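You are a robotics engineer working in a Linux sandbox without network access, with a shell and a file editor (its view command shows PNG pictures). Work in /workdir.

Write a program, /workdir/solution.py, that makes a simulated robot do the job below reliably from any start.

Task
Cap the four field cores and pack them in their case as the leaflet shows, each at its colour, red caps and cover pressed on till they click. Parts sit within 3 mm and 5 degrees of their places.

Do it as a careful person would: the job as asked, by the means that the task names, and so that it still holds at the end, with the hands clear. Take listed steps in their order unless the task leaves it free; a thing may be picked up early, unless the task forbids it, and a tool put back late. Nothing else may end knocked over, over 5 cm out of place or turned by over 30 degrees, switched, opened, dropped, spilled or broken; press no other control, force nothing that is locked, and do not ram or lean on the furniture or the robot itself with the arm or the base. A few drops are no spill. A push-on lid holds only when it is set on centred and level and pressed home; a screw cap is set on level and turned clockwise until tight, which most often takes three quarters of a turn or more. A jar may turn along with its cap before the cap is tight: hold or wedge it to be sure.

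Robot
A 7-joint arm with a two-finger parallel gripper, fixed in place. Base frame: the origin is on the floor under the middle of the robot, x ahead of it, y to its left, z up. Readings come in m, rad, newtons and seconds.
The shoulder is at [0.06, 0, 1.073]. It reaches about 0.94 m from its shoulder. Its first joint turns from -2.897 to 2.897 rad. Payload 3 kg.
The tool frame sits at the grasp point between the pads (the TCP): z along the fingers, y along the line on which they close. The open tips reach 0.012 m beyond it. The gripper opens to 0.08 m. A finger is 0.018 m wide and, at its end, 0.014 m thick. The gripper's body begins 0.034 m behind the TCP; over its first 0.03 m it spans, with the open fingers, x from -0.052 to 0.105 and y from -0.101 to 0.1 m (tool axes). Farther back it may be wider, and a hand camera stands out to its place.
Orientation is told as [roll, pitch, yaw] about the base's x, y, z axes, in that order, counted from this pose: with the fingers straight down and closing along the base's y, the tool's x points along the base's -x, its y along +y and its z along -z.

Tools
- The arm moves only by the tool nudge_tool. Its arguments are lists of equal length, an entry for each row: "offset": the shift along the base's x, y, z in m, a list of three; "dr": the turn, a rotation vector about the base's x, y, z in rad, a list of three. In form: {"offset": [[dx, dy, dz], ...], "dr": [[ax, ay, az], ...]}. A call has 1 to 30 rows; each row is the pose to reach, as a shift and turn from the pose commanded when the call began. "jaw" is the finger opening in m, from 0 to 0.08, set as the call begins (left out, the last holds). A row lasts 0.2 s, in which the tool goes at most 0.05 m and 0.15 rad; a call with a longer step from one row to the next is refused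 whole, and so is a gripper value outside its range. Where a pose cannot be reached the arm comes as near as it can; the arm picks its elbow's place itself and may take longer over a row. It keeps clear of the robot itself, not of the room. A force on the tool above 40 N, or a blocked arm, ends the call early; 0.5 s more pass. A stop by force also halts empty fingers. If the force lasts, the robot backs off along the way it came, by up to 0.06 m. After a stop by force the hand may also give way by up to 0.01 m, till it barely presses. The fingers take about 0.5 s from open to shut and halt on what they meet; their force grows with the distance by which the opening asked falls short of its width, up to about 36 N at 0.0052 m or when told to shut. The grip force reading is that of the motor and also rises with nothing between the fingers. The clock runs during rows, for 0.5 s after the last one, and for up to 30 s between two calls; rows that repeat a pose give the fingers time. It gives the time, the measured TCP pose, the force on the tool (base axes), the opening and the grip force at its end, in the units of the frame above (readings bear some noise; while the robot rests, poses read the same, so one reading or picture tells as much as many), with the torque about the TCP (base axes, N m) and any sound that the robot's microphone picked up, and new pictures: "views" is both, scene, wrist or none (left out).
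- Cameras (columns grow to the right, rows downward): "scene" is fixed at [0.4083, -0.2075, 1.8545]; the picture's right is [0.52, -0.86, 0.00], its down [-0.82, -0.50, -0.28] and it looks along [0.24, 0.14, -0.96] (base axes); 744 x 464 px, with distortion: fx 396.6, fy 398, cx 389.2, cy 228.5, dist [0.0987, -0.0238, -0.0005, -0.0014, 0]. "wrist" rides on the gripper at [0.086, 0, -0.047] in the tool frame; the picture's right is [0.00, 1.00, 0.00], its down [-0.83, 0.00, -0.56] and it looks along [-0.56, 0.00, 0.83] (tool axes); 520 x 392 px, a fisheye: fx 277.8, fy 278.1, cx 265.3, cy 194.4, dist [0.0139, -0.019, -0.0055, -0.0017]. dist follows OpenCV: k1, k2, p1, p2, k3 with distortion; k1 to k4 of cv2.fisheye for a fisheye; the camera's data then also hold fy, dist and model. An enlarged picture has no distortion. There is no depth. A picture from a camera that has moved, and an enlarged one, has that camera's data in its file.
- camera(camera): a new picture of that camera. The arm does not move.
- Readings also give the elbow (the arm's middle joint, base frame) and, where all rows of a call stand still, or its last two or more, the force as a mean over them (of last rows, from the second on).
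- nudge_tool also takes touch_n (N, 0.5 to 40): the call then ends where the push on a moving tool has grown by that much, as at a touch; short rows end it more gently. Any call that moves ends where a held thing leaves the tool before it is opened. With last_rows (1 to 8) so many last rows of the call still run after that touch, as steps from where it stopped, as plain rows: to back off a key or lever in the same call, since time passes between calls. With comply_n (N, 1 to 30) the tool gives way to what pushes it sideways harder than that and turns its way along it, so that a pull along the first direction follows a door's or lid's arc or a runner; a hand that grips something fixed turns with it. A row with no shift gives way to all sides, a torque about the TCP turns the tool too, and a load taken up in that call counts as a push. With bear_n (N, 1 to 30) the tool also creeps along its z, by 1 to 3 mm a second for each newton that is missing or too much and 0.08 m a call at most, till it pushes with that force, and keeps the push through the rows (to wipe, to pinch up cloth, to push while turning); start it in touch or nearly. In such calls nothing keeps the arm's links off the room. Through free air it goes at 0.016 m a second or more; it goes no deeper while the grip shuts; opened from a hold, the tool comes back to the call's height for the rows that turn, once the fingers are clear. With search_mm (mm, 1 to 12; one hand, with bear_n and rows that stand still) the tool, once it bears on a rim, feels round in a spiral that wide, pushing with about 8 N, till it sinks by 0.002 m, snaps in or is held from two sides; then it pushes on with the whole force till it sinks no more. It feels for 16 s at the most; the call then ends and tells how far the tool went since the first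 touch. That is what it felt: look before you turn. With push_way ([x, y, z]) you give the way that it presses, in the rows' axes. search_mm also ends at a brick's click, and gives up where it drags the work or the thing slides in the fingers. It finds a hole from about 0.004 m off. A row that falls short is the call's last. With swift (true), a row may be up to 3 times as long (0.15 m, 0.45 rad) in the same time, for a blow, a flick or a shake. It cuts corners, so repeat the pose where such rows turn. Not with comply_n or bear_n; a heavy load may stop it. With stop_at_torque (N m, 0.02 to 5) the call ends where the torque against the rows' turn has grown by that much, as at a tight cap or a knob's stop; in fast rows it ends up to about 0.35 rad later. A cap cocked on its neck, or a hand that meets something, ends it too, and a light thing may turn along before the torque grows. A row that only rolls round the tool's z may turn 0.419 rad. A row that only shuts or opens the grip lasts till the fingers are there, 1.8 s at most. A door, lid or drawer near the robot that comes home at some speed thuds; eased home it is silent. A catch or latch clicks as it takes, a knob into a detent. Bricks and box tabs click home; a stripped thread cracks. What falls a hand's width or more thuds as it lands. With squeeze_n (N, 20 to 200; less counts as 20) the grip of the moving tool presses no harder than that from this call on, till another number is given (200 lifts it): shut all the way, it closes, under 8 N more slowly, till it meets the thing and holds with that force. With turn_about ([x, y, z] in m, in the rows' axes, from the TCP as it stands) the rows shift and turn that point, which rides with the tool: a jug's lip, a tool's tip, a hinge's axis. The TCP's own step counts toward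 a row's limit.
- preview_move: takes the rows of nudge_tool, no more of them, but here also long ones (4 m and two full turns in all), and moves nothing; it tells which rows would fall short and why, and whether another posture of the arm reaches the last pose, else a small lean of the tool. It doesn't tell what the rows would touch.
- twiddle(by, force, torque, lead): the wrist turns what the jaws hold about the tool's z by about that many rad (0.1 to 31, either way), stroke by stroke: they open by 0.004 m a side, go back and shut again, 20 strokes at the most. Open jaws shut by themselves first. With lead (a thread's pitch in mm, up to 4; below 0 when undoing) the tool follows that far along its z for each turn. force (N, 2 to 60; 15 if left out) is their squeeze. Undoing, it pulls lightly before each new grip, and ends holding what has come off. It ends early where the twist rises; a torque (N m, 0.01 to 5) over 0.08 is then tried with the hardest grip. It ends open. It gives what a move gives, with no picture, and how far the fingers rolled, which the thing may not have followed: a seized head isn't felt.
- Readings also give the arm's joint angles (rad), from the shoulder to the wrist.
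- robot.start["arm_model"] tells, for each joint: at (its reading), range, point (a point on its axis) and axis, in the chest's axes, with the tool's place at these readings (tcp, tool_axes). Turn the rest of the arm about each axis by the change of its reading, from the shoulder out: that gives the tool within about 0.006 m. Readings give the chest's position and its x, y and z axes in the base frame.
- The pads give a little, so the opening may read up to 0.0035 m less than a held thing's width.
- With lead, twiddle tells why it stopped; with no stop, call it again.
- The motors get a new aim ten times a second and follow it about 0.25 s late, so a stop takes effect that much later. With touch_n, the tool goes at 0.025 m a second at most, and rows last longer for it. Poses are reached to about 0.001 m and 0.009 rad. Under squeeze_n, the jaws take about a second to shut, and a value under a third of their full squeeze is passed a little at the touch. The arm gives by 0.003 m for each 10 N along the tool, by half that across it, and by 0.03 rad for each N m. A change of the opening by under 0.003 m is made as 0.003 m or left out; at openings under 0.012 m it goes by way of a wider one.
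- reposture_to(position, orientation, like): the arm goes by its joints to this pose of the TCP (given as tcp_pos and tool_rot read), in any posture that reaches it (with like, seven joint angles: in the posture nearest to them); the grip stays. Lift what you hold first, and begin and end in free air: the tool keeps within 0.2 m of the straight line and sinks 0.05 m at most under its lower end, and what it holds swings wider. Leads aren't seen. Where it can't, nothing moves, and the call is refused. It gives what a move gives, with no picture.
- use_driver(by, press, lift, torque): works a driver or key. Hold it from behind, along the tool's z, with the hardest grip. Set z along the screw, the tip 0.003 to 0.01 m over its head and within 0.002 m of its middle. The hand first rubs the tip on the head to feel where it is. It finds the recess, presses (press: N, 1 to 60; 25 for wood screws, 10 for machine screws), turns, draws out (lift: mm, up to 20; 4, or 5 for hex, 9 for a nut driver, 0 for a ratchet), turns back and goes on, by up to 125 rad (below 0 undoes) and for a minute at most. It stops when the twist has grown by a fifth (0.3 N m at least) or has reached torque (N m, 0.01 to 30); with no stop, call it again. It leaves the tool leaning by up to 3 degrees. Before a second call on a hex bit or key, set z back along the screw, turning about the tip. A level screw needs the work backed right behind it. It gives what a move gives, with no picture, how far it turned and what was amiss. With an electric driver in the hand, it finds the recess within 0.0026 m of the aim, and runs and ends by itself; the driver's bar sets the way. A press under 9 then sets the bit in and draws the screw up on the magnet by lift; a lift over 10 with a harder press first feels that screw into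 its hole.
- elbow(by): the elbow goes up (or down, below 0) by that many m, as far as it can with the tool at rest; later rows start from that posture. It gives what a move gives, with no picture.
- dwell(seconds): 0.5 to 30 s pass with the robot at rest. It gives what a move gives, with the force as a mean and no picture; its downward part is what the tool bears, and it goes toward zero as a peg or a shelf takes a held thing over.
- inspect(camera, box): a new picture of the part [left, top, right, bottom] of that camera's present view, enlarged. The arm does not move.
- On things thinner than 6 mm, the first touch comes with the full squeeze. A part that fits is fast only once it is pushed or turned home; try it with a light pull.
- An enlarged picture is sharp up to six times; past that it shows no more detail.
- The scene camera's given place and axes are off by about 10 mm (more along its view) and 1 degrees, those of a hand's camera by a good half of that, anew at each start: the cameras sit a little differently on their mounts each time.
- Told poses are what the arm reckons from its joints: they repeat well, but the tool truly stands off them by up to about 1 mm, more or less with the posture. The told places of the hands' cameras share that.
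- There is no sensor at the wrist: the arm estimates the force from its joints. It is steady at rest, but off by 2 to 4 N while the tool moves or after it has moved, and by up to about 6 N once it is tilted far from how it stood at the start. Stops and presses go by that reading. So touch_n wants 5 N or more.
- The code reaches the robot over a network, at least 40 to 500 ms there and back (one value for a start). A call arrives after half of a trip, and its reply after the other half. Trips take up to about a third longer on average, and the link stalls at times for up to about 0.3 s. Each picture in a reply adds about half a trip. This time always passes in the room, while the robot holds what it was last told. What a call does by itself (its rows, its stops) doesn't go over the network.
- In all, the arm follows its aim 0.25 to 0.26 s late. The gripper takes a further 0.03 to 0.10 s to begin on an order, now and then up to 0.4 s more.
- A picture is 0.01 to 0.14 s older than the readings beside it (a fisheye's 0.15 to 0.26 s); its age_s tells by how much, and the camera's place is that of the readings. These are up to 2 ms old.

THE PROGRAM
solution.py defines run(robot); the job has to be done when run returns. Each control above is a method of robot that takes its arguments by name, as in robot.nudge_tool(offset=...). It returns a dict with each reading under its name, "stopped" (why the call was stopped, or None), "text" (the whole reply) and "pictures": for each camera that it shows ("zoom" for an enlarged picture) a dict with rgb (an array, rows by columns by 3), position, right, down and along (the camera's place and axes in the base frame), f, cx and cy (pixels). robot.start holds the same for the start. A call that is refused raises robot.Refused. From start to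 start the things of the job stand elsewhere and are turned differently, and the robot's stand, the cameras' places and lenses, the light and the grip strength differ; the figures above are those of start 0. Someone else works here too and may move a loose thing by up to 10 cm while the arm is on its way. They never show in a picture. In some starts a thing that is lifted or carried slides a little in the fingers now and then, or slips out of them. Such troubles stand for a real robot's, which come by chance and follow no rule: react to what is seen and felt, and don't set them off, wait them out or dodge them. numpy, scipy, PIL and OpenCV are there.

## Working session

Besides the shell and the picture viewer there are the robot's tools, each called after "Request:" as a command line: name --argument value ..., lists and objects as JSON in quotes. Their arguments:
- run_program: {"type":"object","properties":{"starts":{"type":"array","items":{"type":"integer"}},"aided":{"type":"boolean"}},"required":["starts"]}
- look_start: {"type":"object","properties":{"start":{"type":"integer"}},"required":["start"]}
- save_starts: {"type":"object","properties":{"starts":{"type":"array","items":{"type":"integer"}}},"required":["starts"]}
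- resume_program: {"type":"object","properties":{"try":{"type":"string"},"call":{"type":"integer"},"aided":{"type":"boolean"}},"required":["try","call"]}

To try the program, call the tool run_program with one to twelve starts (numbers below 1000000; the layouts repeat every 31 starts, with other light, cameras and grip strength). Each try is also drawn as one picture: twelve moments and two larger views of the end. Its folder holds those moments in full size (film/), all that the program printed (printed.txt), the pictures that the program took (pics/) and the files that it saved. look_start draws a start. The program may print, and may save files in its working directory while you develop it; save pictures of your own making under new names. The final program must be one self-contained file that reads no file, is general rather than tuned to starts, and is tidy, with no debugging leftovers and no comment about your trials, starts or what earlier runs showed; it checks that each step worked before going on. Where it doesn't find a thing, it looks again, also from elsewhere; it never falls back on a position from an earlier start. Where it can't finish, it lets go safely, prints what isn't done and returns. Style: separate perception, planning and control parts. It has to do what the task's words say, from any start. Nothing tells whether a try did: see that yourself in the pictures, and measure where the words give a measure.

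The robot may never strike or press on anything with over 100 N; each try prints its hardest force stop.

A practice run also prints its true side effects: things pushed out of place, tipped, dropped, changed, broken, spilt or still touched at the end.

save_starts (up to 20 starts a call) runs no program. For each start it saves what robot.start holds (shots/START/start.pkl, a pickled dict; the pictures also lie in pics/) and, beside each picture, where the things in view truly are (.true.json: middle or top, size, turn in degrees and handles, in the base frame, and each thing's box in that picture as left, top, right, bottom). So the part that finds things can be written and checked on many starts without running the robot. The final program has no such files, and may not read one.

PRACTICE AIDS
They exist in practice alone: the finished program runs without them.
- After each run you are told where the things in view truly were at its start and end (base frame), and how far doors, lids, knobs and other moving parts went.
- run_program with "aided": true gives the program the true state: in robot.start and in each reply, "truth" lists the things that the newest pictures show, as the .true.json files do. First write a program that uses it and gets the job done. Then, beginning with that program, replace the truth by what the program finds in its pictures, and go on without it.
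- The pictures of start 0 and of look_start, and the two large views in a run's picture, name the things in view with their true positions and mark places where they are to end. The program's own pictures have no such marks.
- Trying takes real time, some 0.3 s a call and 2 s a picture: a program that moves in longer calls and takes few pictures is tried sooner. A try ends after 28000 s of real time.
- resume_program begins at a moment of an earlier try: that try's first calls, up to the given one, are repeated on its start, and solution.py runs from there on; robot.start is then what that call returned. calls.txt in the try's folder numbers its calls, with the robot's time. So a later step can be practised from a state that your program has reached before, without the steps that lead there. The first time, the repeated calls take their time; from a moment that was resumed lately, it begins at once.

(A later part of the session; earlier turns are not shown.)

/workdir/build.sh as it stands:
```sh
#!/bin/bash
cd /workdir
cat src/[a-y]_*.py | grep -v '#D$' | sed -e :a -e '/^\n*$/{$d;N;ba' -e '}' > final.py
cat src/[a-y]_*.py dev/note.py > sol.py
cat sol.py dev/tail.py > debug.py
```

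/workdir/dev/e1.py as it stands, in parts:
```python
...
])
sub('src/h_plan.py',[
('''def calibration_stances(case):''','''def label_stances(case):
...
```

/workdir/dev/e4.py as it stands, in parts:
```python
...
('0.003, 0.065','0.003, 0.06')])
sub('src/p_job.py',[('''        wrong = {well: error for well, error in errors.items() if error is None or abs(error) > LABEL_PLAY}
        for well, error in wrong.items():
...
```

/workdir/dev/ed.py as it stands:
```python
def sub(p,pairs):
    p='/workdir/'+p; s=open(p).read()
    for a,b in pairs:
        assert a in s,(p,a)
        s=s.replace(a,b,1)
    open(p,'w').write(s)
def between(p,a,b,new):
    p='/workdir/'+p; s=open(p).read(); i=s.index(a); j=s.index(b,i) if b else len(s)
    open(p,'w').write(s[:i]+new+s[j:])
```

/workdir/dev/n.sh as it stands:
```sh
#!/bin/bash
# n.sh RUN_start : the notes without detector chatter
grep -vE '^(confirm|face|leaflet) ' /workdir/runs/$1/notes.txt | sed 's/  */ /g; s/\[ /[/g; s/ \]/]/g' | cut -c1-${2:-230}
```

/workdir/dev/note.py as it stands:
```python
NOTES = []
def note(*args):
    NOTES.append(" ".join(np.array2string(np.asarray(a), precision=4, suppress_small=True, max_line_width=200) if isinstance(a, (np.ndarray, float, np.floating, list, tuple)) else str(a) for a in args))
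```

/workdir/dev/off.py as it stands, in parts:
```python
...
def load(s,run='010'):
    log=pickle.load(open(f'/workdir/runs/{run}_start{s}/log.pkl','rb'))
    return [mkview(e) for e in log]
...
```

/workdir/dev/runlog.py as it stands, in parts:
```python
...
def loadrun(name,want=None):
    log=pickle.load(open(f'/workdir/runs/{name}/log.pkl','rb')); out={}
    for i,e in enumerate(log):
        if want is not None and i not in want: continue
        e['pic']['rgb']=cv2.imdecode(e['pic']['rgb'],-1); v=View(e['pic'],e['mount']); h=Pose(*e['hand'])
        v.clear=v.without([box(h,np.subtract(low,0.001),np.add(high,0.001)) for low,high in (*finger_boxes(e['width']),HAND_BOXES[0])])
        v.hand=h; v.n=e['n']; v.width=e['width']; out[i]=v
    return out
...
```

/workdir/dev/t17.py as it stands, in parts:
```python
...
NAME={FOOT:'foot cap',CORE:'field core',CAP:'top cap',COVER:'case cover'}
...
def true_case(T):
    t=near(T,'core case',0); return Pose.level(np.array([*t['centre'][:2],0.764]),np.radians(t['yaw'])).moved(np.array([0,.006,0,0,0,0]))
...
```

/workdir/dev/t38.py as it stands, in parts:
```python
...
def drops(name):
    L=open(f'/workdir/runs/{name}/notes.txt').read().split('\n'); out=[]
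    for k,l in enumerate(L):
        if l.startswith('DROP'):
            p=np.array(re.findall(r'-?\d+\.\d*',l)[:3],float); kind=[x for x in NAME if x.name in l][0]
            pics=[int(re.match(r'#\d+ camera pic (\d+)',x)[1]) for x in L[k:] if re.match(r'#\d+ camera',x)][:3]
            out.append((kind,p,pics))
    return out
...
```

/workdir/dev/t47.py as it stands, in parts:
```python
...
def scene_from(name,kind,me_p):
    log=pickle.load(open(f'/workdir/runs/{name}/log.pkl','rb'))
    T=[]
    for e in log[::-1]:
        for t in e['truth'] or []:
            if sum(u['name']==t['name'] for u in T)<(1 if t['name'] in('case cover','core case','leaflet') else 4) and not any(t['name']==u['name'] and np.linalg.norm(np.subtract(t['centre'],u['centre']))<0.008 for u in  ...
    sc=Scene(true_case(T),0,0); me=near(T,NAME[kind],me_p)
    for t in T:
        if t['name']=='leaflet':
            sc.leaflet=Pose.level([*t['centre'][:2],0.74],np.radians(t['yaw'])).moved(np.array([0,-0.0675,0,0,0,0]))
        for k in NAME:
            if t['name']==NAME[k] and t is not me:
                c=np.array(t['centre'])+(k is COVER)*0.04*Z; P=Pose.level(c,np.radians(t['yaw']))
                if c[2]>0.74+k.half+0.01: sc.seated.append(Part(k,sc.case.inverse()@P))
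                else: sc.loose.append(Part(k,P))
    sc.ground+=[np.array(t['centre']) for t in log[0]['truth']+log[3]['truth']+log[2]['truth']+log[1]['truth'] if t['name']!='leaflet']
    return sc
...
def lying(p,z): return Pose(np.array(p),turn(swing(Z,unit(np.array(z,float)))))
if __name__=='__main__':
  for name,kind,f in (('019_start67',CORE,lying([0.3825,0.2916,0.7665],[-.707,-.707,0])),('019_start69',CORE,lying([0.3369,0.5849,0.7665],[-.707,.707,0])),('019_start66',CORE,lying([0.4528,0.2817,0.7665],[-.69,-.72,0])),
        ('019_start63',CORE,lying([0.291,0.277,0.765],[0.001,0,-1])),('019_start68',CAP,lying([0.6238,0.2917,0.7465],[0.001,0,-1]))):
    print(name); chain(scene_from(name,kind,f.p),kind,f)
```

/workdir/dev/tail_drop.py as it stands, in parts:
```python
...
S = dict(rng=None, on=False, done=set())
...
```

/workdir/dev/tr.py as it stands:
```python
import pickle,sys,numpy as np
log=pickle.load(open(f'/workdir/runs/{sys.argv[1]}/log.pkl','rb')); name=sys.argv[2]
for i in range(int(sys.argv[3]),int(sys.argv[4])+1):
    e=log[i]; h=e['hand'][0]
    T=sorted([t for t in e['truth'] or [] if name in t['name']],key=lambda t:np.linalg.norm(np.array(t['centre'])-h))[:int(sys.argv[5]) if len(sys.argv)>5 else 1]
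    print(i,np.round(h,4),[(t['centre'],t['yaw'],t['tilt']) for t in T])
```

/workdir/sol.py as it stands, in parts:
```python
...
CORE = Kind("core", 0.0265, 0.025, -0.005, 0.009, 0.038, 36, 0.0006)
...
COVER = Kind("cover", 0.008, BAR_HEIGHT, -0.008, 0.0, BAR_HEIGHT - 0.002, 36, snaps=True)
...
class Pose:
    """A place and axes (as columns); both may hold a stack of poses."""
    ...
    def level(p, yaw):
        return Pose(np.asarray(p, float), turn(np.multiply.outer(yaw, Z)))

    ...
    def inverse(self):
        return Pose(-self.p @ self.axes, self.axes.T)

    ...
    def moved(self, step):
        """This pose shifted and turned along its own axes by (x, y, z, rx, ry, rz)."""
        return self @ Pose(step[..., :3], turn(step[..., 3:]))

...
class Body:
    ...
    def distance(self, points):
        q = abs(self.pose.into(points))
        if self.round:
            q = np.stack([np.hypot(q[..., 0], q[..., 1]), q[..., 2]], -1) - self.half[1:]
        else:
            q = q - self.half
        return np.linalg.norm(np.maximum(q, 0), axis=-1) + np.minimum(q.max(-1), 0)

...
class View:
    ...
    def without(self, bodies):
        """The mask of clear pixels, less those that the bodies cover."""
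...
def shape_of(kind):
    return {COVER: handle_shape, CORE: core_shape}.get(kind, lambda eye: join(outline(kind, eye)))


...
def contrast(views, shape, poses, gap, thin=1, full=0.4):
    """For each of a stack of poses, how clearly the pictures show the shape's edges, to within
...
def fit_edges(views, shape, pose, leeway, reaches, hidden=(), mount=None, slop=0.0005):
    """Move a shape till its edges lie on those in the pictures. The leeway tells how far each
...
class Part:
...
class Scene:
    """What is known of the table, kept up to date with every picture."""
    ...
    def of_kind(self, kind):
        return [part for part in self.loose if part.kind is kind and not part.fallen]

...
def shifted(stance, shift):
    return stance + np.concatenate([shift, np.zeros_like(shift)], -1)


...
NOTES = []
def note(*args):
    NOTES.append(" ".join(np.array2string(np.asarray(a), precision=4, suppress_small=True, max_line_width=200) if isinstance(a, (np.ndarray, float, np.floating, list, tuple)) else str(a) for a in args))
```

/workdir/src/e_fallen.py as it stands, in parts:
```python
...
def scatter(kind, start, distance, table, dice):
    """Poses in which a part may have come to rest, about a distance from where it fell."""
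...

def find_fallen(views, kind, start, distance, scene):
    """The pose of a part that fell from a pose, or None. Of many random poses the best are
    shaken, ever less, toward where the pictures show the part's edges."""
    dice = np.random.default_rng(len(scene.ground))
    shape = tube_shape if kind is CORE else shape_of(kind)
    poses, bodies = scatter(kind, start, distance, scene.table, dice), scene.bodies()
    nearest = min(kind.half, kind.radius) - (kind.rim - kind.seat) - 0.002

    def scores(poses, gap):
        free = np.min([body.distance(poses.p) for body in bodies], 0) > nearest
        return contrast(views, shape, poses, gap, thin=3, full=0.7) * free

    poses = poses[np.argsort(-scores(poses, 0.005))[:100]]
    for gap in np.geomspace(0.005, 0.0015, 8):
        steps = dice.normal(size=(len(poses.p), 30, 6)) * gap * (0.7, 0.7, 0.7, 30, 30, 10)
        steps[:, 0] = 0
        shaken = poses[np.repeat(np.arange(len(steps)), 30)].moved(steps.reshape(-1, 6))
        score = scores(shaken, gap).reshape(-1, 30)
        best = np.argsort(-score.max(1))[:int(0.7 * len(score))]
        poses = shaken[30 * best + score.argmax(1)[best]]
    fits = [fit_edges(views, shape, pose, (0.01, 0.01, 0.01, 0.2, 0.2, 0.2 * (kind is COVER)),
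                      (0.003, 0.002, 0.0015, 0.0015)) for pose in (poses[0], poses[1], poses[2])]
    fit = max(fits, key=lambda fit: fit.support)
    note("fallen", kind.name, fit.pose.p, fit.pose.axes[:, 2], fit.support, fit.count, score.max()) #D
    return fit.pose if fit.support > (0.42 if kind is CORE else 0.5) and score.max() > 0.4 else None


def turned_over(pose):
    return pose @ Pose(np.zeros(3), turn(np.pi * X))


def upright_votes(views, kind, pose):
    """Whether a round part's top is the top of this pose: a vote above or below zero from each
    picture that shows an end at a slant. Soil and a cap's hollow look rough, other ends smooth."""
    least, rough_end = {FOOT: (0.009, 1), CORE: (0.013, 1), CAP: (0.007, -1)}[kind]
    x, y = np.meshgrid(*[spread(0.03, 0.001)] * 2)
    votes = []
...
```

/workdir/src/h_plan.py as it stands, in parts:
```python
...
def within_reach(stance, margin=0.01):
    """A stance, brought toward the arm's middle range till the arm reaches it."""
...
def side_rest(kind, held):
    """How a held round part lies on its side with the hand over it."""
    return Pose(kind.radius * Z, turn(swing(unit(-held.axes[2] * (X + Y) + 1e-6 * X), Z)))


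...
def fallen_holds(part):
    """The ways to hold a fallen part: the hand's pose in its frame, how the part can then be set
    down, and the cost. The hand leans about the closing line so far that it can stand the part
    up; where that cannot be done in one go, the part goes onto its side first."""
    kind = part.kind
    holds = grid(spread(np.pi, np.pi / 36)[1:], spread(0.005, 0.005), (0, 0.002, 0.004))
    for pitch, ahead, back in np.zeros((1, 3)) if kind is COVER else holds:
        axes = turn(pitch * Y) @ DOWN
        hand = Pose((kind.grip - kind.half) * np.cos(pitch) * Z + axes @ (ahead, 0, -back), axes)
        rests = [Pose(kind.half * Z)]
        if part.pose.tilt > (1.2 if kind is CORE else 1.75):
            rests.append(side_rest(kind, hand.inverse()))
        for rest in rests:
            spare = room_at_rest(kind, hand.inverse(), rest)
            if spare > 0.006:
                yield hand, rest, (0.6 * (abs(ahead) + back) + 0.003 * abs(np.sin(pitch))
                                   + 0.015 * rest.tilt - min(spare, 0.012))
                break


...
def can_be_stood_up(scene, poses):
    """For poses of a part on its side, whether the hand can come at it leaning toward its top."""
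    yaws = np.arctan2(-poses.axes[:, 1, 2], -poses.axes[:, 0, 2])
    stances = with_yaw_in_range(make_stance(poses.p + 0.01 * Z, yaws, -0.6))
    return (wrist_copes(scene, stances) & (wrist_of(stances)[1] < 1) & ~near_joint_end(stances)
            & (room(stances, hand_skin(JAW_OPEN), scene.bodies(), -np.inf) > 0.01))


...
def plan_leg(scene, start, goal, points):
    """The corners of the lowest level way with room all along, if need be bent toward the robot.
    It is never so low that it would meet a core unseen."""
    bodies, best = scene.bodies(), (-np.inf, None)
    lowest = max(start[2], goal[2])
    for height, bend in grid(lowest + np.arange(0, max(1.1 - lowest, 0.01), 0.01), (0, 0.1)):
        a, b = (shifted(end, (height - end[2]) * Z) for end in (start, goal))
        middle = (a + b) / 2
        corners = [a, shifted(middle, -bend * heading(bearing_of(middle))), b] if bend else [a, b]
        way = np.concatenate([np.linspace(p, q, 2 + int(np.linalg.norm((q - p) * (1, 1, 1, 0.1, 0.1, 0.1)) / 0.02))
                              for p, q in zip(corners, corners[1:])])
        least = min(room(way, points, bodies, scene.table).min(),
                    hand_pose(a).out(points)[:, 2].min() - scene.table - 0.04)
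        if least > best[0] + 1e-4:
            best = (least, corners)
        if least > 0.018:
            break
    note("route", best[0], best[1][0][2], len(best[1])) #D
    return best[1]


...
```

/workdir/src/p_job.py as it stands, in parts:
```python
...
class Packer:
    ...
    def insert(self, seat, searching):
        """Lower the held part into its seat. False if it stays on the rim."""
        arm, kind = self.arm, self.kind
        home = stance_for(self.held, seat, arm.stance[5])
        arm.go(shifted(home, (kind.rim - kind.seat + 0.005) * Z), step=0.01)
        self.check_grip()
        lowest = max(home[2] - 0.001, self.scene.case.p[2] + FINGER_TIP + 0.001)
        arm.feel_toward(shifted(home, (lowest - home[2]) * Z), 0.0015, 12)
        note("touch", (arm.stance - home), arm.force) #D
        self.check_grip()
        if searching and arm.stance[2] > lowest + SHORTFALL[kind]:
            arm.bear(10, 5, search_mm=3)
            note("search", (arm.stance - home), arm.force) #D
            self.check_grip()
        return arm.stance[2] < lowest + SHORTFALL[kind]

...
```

```bash
cd /workdir && python3 - <<'E'
import sys; sys.path.insert(0,'dev')
from ed import *
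sub('src/h_plan.py',[
("""        a, b = (shifted(end, (height - end[2]) * Z) for end in (start, goal))
""","""        a, b = (within_reach(shifted(end, (height - end[2]) * Z), 0.0) for end in (start, goal))
"""),
("""            rests.append(side_rest(kind, hand.inverse()))
""","""            rests.append(side_rest(kind, hand.inverse()))
        if part.pose.tilt > 1.75:
            rests.append(turned_over(rests[0]))
"""),
("up; where that cannot be done in one go, the part goes onto its side first.","up; where that cannot be done in one go, the part goes onto its side or to a free spot first."),
('''    """For poses of a part on its side, whether the hand can come at it leaning toward its top."""
    yaws = np.arctan2(-poses.axes[:, 1, 2], -poses.axes[:, 0, 2])
''','''    """For poses of a lying part, whether the hand can come at it leaning toward its top."""
    top = poses.axes[:, :, 2] + 0.01 * poses.axes[:, :, 0]
    yaws = np.arctan2(-top[:, 1], -top[:, 0])
'''),
])
sub('src/p_job.py',[("FINGER_TIP + 0.001)","FINGER_TIP + 0.0018)")])
between('src/e_fallen.py','def find_fallen','def turned_over','''def find_fallen(views, kind, start, distance, scene):
    """The pose of a part that fell from a pose, or None. Many random poses are rated; at each
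    of the likeliest spots the best are shaken, ever less, toward the edges in the pictures."""
    dice = np.random.default_rng(len(scene.ground))
    shape, bodies = tube_shape if kind is CORE else shape_of(kind), scene.bodies()
    nearest = min(kind.half, kind.radius) - (kind.rim - kind.seat) - 0.002

    def scores(poses, gap):
        free = np.min([body.distance(poses.p) for body in bodies], 0) > nearest
        return contrast(views, shape, poses, gap, thin=3, full=0.7) * free

    def refine(poses):
        for gap in np.geomspace(0.005, 0.0015, 8):
            steps = dice.normal(size=(len(poses.p), 30, 6)) * gap * (0.7, 0.7, 0.7, 30, 30, 10)
            steps[:, 0] = 0
            shaken = poses[np.repeat(np.arange(len(steps)), 30)].moved(steps.reshape(-1, 6))
            score = scores(shaken, gap).reshape(-1, 30)
            best = np.argsort(-score.max(1))[:int(0.75 * len(score)) + 1]
            poses = shaken[30 * best + score.argmax(1)[best]]
        leeway = (0.01, 0.01, 0.01, 0.2, 0.2, 0.2 * (kind is COVER))
        note("spot", poses[0].p, score.max()) #D
        return [fit_edges(views, shape, poses[i], leeway, (0.003, 0.002, 0.0015, 0.0015))
                for i in range(2) if score.max() > 0.3]

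    poses, fits = scatter(kind, start, distance, scene.table, dice), []
    poses = poses[np.argsort(-scores(poses, 0.005))]
    for _ in range(5):
        near = np.linalg.norm((poses.p - poses.p[0])[:, :2], axis=1) < 0.035
        fits += refine(poses[near][:40])
        poses = poses[~near]
    fit = max(fits, key=lambda fit: fit.support * min(fit.count, 150 * len(views)), default=None)
    fit and note("fallen", kind.name, fit.pose.p, fit.pose.axes[:, 2], fit.support, fit.count, np.round([f.support for f in fits], 2)) #D
    return fit.pose if fit and fit.support > 0.5 else None


''')
E
./build.sh; cd dev; cat t38.py | head -20; cat > t49.py <<'E'
from t47 import *
def searches(name):
    """(kind, three picture numbers) of each search"""
    pics=[]
    for l in open(f'/workdir/runs/{name}/notes.txt'):
        m=re.match(r'#\d+ camera pic (\d+)',l)
        if m: pics.append(int(m[1]))
        for k in NAME:
            if l.startswith('fallen '+k.name): yield k,pics[-3:],np.array(re.findall(r'-?\d+\.\d*',l)[:3],float)
def case_of(name,kind,pics,p):
    log=pickle.load(open(f'/workdir/runs/{name}/log.pkl','rb')); V=list(loadrun(name,pics).values()); T=[]
    for i in pics: T+=[t for t in log[i]['truth'] if not any(t['name']==u['name'] and np.linalg.norm(np.subtract(t['centre'],u['centre']))<0.008 for u in T)]
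    me=near(T,NAME[kind],p); sc=Scene(true_case([t for e in log[:pics[-1]+1][::-1] for t in e['truth'] if t['name']=='core case'][:1]),0,0)
    for t in T:
        for k in NAME:
            if t['name']==NAME[k] and t is not me: sc.loose.append(Part(k,Pose.level(np.array(t['centre'])+(k is COVER)*0.04*Z,np.radians(t['yaw']))))
    for v in V: v.clear=v.without([b for q in sc.of_kind(kind) for b in q.bodies()])
    return V,me,sc
if __name__=='__main__':
  for a in sys.argv[1:]:
    name,idx=a.split(':'); S=list(searches(name))
    for j in map(int,idx.split(',')):
        kind,pics,p=S[j]; q={'024_start63':[0.34,0.23,0.765],'019_start63':[0.291,0.277,0.765]}.get(name,p) if kind is CORE else p
        V,me,sc=case_of(name,kind,pics,q); t0=time.time(); sol.NOTES.clear()
        f=find_fallen(V,kind,Pose(p),0.05 if np.linalg.norm(p-me['centre'])<0.08 else 0.12,sc)
        print(name,j,kind.name,'tilt',me['tilt'],f and (np.round(1000*(f.p-me['centre']),1),round(np.degrees(f.tilt))),sol.NOTES[-1].split(']',2)[-1],[n.split()[-1][:4] for n in sol.NOTES if n[:4]=='spot'],'%.0fs'%(time.time()-t0),flush=True)
E
python3 -c "
from t49 import *
for n in ('024_start62','024_start63','024_start64','024_start69','019_start62'): print(n,[k.name[:4] for k,_,_ in searches(n)])"
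```

```text
from t17 import *
def drops(name):
    L=open(f'/workdir/runs/{name}/notes.txt').read().split('\n'); out=[]
    for k,l in enumerate(L):
        if l.startswith('DROP'):
            p=np.array(re.findall(r'-?\d+\.\d*',l)[:3],float); kind=[x for x in NAME if x.name in l][0]
            pics=[int(re.match(r'#\d+ camera pic (\d+)',x)[1]) for x in L[k:] if re.match(r'#\d+ camera',x)][:3]
            out.append((kind,p,pics))
    return out
if __name__=='__main__':
    ims=[]
    for name,j,w in (('52',1,1),('52',3,1),('53',0,1),('54',1,0),('54',1,2),('55',1,0),('55',1,1),('59',1,0),('61',0,1),('61',2,0),('56',2,1),('57',1,0)):
        kind,p,pics=drops('018_start'+name)[j]; v=loadrun('018_start'+name,[pics[w]])[pics[w]]
        ims.append(label(cv2.resize(v.rgb[70:310,105:425],None,fx=1.25,fy=1.25,interpolation=cv2.INTER_CUBIC),f'{name} {j} {w}'))
    save(ims,4)
024_start62 ['core', 'core', 'core', 'core', 'core', 'core', 'red ', 'red ', 'red ', 'red ', 'red ']
024_start63 ['foot', 'foot', 'foot', 'foot', 'foot', 'foot', 'foot', 'foot', 'core', 'core', 'core', 'core', 'core', 'core', 'core', 'core', 'core', 'core', 'core', 'core', 'core', 'core', 'core', 'core', 'core', 'core', 'core', 'core', 'core', 'core', 'core', 'core', 'core']
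024_start64 ['foot', 'foot', 'foot', 'foot', 'core', 'core', 'core', 'core', 'core', 'red ', 'red ']
024_start69 ['core', 'core', 'core', 'core', 'core', 'core', 'core', 'core', 'core', 'core', 'red ', 'red ', 'red ', 'red ', 'red ']
019_start62 ['foot', 'foot', 'foot', 'foot', 'foot']
```

```bash
cd /workdir/dev; (python3 t49.py 024_start63:0,2,8,9,11,13 019_start63:9 > /tmp/a.txt 2>&1 &) ; python3 t49.py 024_start62:0,6 024_start64:4,9 024_start69:2,3,4,10 019_start62:0,1; sleep 100; cat /tmp/a.txt; ./n.sh 024_start69 200 | grep -E '^(fallen core|SETBACK|DROP|votes)' | uniq | sed -n 8,30p
```

```text
024_start62 0 core tilt 0 (array([ 0.2, -1.9, -0.8]), 3)  0.5654 895 [0.57 0.56 0.27 0.29 0.38 0.26 0.26 0.25 0.43 0.3 ] ['0.60', '0.37', '0.36', '0.42', '0.36'] 29s
024_start62 6 red cap tilt 180 (array([-0.4, -0.2, -1.5]), 3)  0.8632 212 [0.84 0.86] ['0.67', '0.20', '0.20', '0.25', '0.29'] 5s
024_start64 4 core tilt 0 (array([-1. , -1.2, -0.2]), 2)  0.6191 827 [0.56 0.62 0.23 0.31 0.25 0.31 0.33 0.33 0.33 0.2 ] ['0.57', '0.36', '0.36', '0.44', '0.37'] 60s
024_start64 9 red cap tilt 21 (array([-0.8, -0.7, -1.1]), 21)  0.7829 258 [0.78 0.78 0.   0.31 0.   0.  ] ['0.67', '0.39', '0.21', '0.42', '0.23'] 5s
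024_start69 2 core tilt 0 (array([0.3, 0.6, 0.9]), 0)  0.603 990 [0.6  0.6  0.26 0.23 0.28 0.26 0.22 0.28] ['0.44', '0.32', '0.32', '0.33', '0.24'] 29s
024_start69 3 core tilt 0 (array([0.7, 0.2, 0.5]), 1)  0.5635 914 [0.56 0.56 0.21 0.26 0.28 0.26 0.26 0.26] ['0.53', '0.37', '0.37', '0.35', '0.26'] 29s
024_start69 4 core tilt 0 (array([1.1, 0.2, 1. ]), 1)  0.6028 914 [0.6  0.6  0.3  0.28 0.28 0.25 0.32 0.25] ['0.43', '0.34', '0.28', '0.30', '0.30'] 30s
024_start63 0 foot cap tilt 20 (array([-1.2, -0.2, -1. ]), 21)  0.7879 264 [0.79 0.78 0.47 0.46 0.47 0.49 0.45 0.44 0.32 0.25] ['0.57', '0.43', '0.41', '0.41', '0.40'] 5s
024_start63 2 foot cap tilt 0 (array([-0.8, -0.4, -0.8]), 1)  0.7012 251 [0.7  0.7  0.36 0.25 0.47 0.45] ['0.66', '0.43', '0.25', '0.27', '0.41'] 5s
024_start63 8 core tilt 180 (array([ 0.1,  0.6, -1.7]), 1)  0.5991 918 [0.6  0.59 0.23 0.23 0.25 0.19 0.18 0.22 0.19 0.28] ['0.37', '0.37', '0.37', '0.34', '0.37'] 61s
024_start63 9 core tilt 180 (array([ 0.1,  0.5, -1.9]), 4)  0.5179 1006 [0.52 0.52 0.33 0.18 0.28 0.21 0.57 0.59] ['0.32', '0.36', '0.34', '0.26', '0.49'] 60s
024_start63 11 core tilt 180 None  0.4322 708 [0.36 0.43 0.37 0.36] ['0.26', '0.33', '0.29', '0.33', '0.22'] 59s
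024_start63 13 core tilt 180 (array([-0.5,  0.2, -1.9]), 1)  0.584 887 [0.57 0.58 0.18 0.18 0.3  0.23 0.26 0.15] ['0.41', '0.33', '0.21', '0.40', '0.35'] 28s
019_start63 9 core tilt 180 (array([-0.4,  0.4, -3.1]), 3)  0.5681 998 [0.57 0.56 0.25 0.28 0.26 0.26] ['0.30', '0.36', '0.33', '0.25', '0.25'] 56s
fallen core [0.4446 0.2913 0.7657] [0.0117 0.0018 0.9999] 0.6918 996 0.4612
votes [0.7489 0.8554 0.7188]
SETBACK a core slipped out of the fingers
SETBACK a core is astray
fallen core [0.5442 0.2286 0.7659] [0.0004 -0.0038 1.] 0.5998 992 0.4414
votes [0.796 0.8598 0.5421]
SETBACK no fitting core is to be seen
SETBACK a core is astray
fallen core [0.4907 0.4385 0.7822] [0.6108 0.7335 -0.2981] 0.2738 745 0.3624
fallen core [0.4866 0.441 0.7801] [-0.8623 0.0633 0.5025] 0.3169 710 0.351
fallen core [0.4892 0.4407 0.7811] [-0.5772 -0.796 0.1822] 0.2547 750 0.359
fallen core [0.4742 0.4424 0.7995] [-0.8628 0.2541 0.437] 0.3753 818 0.2751
fallen core [0.4842 0.4369 0.7879] [0.576 0.7621 -0.2956] 0.2993 745 0.3602
DROP core [0.3946 0.5243 0.8431]
SETBACK a core slipped out of the fingers
SETBACK a core is astray
fallen core [0.3553 0.5703 0.7672] [-0.7225 0.6912 -0.0132] 0.6597 1008 0.4862
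votes [0.9519]
votes [0.9519 0.8396]
SETBACK a core is astray
fallen core [0.3558 0.5861 0.7654] [0.0015 -0.0024 1.] 0.6918 996 0.4648
votes [0.6949 0.7592 0.7697]
DROP red cap [0.6035 0.3208 0.8458]Traceback (most recent call last):
  File "/workdir/dev/t49.py", line 24, in <module>
    V,me,sc=case_of(name,kind,pics,q); t0=time.time(); sol.NOTES.clear()
            ~~~~~~~^^^^^^^^^^^^^^^^^^
  File "/workdir/dev/t49.py", line 13, in case_of
    me=near(T,NAME[kind],p); sc=Scene(true_case([t for e in log[:pics[-1]+1][::-1] for t in e['truth'] if t['name']=='core case'][:1]),0,0)
  File "/workdir/dev/t17.py", line 15, in near
    def near(T,what,p): return sorted([t for t in T if t['name']==what],key=lambda t:np.linalg.norm(np.array(t['centre'])-p))[0]
                               ~~~~~~~~~~~~~~~~~~~~~~~~~~~~~~~~~~~~~~~~~~~~~~~~~~~~~~~~~~~~~~~~~~~~~~~~~~~~~~~~~~~~~~~~~~~~~~^^^
IndexError: list index out of range
```

```bash
cd /workdir && python3 - <<'E'
import sys; sys.path.insert(0,'dev')
from ed import *
sub('src/e_fallen.py',[("if score.max() > 0.3]","if score.max() > (0.28 if kind is CORE else 0.45)]")])
E
./build.sh; cd dev; sed 's/  */ /g' ../runs/024_start69/notes.txt | awk '/votes \[0.796/{f=1} f' | grep -E '^(label|confirm core|face core|SETB|letter|#[0-9]+ camera|best look)' | cut -c1-150 | head -70
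```

```text
label [0.5442 0.2286 0.7652] None 0.0349 inf
best look [ 0.5894 0.2302 0.8782 0. -0. 3.1765] 0.02
#243 camera pic 56 
confirm core [0.544 0.2284 0.7652] 0.7988 0.8798
face core [0.544 0.2284 0.7652] 0.4183 0.1409
confirm core [0.6318 0.052 0.7652] 0.1024 0.154
letter -0.2439 0.3283
label [0.544 0.2284 0.7652] 1 5.4105 inf
best look [ 0.5731 0.1938 0.8782 -0. -0. 2.2689] 0.02
#245 camera pic 57 
confirm core [0.5443 0.2288 0.7652] 0.9429 0.8688
face core [0.5443 0.2288 0.7652] 0.4002 0.1098
confirm core [0.744 0.2462 0.7652] 0.1646 0.534
confirm core [0.672 0.2274 0.7652] 0.311 0.5787
confirm core [0.48 0.0887 0.7652] 0.1078 0.338
confirm core [0.5949 0.2472 0.7652] 0.1402 0.1275
confirm core [0.3965 0.083 0.7652] 0.1781 0.2599
confirm core [0.6356 0.2864 0.7652] 0.1646 0.2585
letter -0.2264 0.4137
label [0.5443 0.2288 0.7652] 1 5.4105 inf
best look [ 0.5733 0.1942 0.8782 -0. -0. 2.2689] 0.02
#246 camera pic 58 
confirm core [0.5443 0.2288 0.7652] 0.9528 0.8704
face core [0.5443 0.2288 0.7652] 0.4066 0.111
confirm core [0.7442 0.2459 0.7652] 0.1772 0.5398
confirm core [0.6718 0.2274 0.7652] 0.311 0.5772
confirm core [0.4799 0.099 0.7652] 0.1899 0.286
confirm core [0.595 0.2471 0.7652] 0.1402 0.1356
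confirm core [0.3975 0.0823 0.7652] 0.2345 0.2401
confirm core [0.6353 0.2858 0.7652] 0.1524 0.2622
letter -0.2264 0.4168
label [0.5443 0.2288 0.7652] 1 5.4105 inf
best look [ 0.5733 0.1941 0.8782 -0. -0. 2.2689] 0.02
#247 camera pic 59 
confirm core [0.5442 0.2288 0.7652] 0.9333 0.8645
face core [0.5442 0.2288 0.7652] 0.4057 0.1108
confirm core [0.744 0.2462 0.7652] 0.1529 0.5319
confirm core [0.6718 0.2275 0.7652] 0.2805 0.5778
confirm core [0.4801 0.0887 0.7652] 0.1089 0.3395
confirm core [0.5949 0.2471 0.7652] 0.1402 0.1286
confirm core [0.3968 0.0831 0.7652] 0.1769 0.2477
confirm core [0.6353 0.286 0.7652] 0.1951 0.2594
letter -0.2262 0.4216
label [0.5442 0.2288 0.7652] 1 5.4105 inf
best look [ 0.5854 0.2475 0.8782 0. -0. 3.5689] 0.02
#249 camera pic 60 
confirm core [0.5446 0.2282 0.7652] 0.75 0.8413
face core [0.5446 0.2282 0.7652] 0.4852 0.0855
confirm core [0.7246 0.1823 0.7652] 0.2622 0.5688
confirm core [0.648 0.047 0.7652] 0.1164 0.1678
confirm core [0.6818 0.2672 0.7652] 0.4179 0.5619
confirm core [0.5972 0.2033 0.7652] 0.1524 0.2039
letter 0.4062 0.2838
label [0.5446 0.2282 0.7652] 1 5.4105 inf
best look [ 0.5541 0.2772 0.8782 0. 0. -1.2143] 0.02
#255 camera pic 61 
confirm core [0.544 0.2285 0.7652] 0.9207 0.9144
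face core [0.544 0.2285 0.7652] 0.4337 0.1598
confirm core [0.7595 0.2453 0.7652] 0.2012 0.3895
confirm core [0.6463 0.2845 0.7652] 0.367 0.538
confirm core [0.3655 0.256 0.7652] 0.1679 0.4723
confirm core [0.7199 0.3038 0.7652] 0.2378 0.3697
confirm core [0.5344 0.2837 0.7652] 0.0915 0.2961
confirm core [0.539 0.134 0.7652] 0.2072 0.2965
letter 2.7796 0.2321
label [0.544 0.2285 0.7652] 1 5.4105 inf
best look [ 0.4991 0.2336 0.8782 0. 0. -0.1143] 0.02
#257 camera pic 62 
confirm core [0.544 0.2289 0.7652] 0.7561 0.8594
face core [0.544 0.2289 0.7652] 0.3997 0.1021
```

```bash
cd /workdir/dev; python3 runlog.py 4 320 024_start69 53,54,55,56,57,60,61,62,63,64,65,66; python3 tr.py 024_start69 'field core' 50 82 4 | cut -c1-220 | tail -34 | awk 'NR%4==0'; sed 's/  */ /g' ../runs/024_start69/notes.txt | awk '/votes \[0.796/{f=1} f' | grep -E '^(label|SETB|letter|#[0-9]+ camera)' | cut -c1-150 | sed -n 19,75p | tr '\n' ';'
```

```text
53 [0.4507 0.2708 0.8982] [([0.544, 0.228, 0.765], 43.0, 0), ([0.54, 0.387, 0.784], -46.0, 0), ([0.594, 0.333, 0.784], -44.0, 0), ([0.156, 0.536, 0.765], -141.0, 0)]
57 [0.5732 0.1936 0.878 ] [([0.544, 0.228, 0.765], 43.0, 0), ([0.594, 0.333, 0.784], -44.0, 0), ([0.54, 0.387, 0.784], -46.0, 0), ([0.156, 0.536, 0.765], -141.0, 0)]
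61 [0.554  0.2766 0.8784] [([0.594, 0.333, 0.784], -44.0, 0), ([0.544, 0.228, 0.765], 43.0, 0), ([0.54, 0.387, 0.784], -46.0, 0), ([0.156, 0.536, 0.765], -141.0, 0)]
65 [0.5735 0.4028 0.8979] [([0.54, 0.387, 0.784], -46.0, 0), ([0.594, 0.333, 0.784], -44.0, 0), ([0.544, 0.228, 0.765], 43.0, 0), ([0.156, 0.536, 0.765], -141.0, 0)]
69 [0.3972 0.4401 0.9682] [([0.54, 0.387, 0.784], -46.0, 0), ([0.594, 0.333, 0.784], -44.0, 0), ([0.544, 0.228, 0.765], 43.0, 0), ([0.156, 0.536, 0.765], -141.0, 0)]
73 [0.7333 0.3559 1.0976] [([0.594, 0.333, 0.784], -44.0, 0), ([0.54, 0.387, 0.784], -46.0, 0), ([0.544, 0.228, 0.765], 43.0, 0), ([0.156, 0.536, 0.765], -141.0, 0)]
77 [0.4651 0.3756 0.8979] [([0.54, 0.387, 0.784], -46.0, 0), ([0.594, 0.333, 0.784], -44.0, 0), ([0.544, 0.228, 0.765], 43.0, 0), ([0.156, 0.536, 0.765], -141.0, 0)]
81 [0.5441 0.2285 0.8098] [([0.544, 0.228, 0.765], 43.0, 0), ([0.594, 0.333, 0.784], -44.0, 0), ([0.54, 0.387, 0.784], -46.0, 0), ([0.156, 0.536, 0.765], -141.0, 0)]
label [0.544 0.2285 0.7652] 1 5.4105 inf;#257 camera pic 62 ;letter 3.4864 0.4547;label [0.544 0.2289 0.7652] 1 5.4105 inf;#259 camera pic 63 ;letter -0.8022 0.719;SETBACK no fitting core is to be seen;SETBACK a core is astray;#262 camera pic 64 ;#265 camera pic 65 ;#269 camera pic 66 ;#273 camera pic 67 ;#275 camera pic 68 ;#279 camera pic 69 ;#283 camera pic 70 ;#288 camera pic 71 ;#290 camera pic 72 ;#293 camera pic 73 ;#296 camera pic 74 ;#300 camera pic 75 ;#304 camera pic 76 ;#306 camera pic 77 ;#309 camera pic 78 ;label [0.5439 0.2288 0.7652] 1 5.4803 inf;#312 camera pic 79 ;letter -0.8264 0.8736;label [0.544 0.2286 0.7652] 1 -0.8264 0.0014;#315 camera pic 80 ;letter 1.3282 0.2396;label [0.1576 0.5367 0.7652] 0 2.8274 inf;#334 camera pic 84 ;letter 2.304 0.7012;label [0.1576 0.5367 0.7652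] 0 2.1991 inf;#340 camera pic 85 ;letter 2.2473 0.8971;label [0.1576 0.5367 0.7652] 0 2.2473 0.0013;#346 camera pic 86 ;letter -1.7441 0.5471;SETBACK a core slipped out of the fingers;SETBACK a core is astray;#360 camera pic 88 ;#362 camera pic 89 ;#364 camera pic 90 ;#370 camera pic 91 ;SETBACK a core is astray;#389 camera pic 92 ;#391 camera pic 93 ;#394 camera pic 94 ;label [0.3558 0.5861 0.7652] None 0.0349 inf;#397 camera pic 95 ;letter -0.4777 0.3176;label [0.3555 0.5857 0.7652] 0 2.4435 inf;#402 camera pic 96 ;letter 2.9475 0.3334;label [0.3559 0.5862 0.7652] 0 4.3982 inf;#404 camera pic 97 ;letter -1.179 0.8418;
```

View /tmp/m.png

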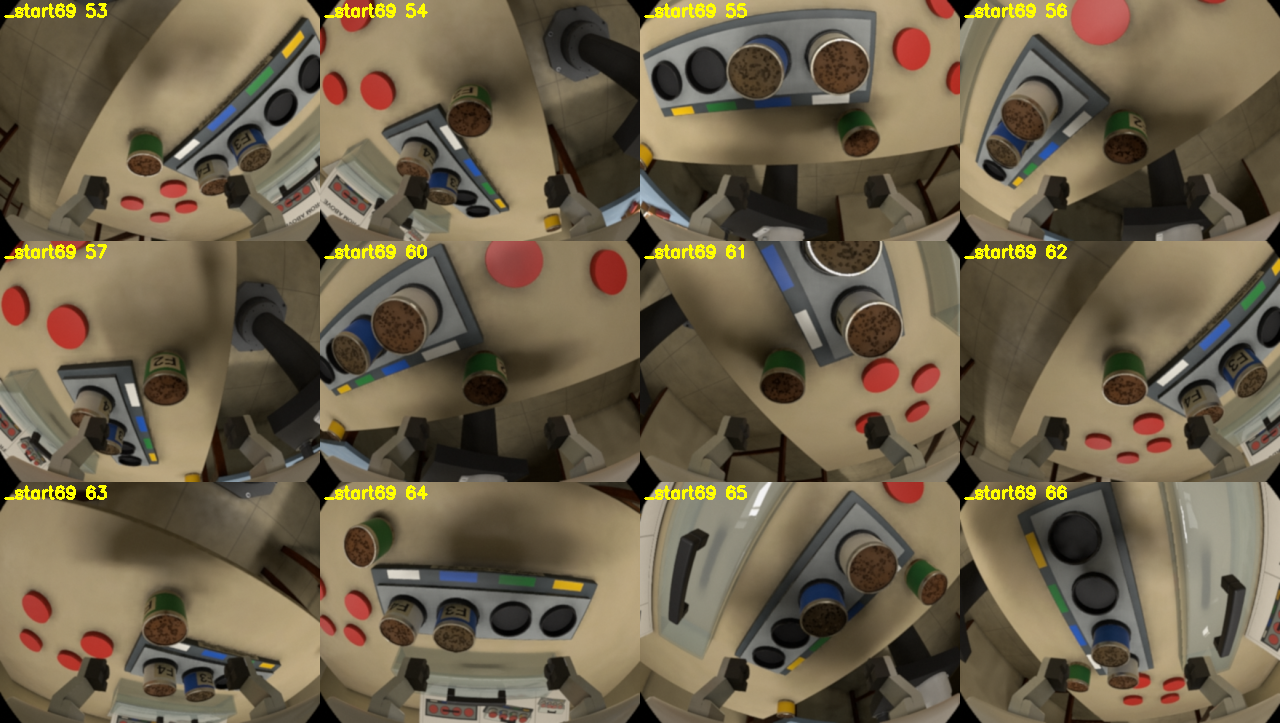

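```bash
cd /workdir; ls; wc -l src/*; cat build.sh
```

```text
build.sh
debug.py
dev
final.py
mont.py
pics
runs
shots
sol.py
solution.py
src
start0
stats.py
t1.py
   251 src/a_head.py
   362 src/b_view.py
    93 src/c_case.py
   382 src/d_parts.py
    87 src/e_fallen.py
    80 src/g_stance.py
   359 src/h_plan.py
   101 src/m_arm.py
   489 src/p_job.py
  2204 total
#!/bin/bash
cd /workdir
cat src/[a-y]_*.py | grep -v '#D$' | sed -e :a -e '/^\n*$/{$d;N;ba' -e '}' > final.py
cat src/[a-y]_*.py dev/note.py > sol.py
cat sol.py dev/tail.py > debug.py
```

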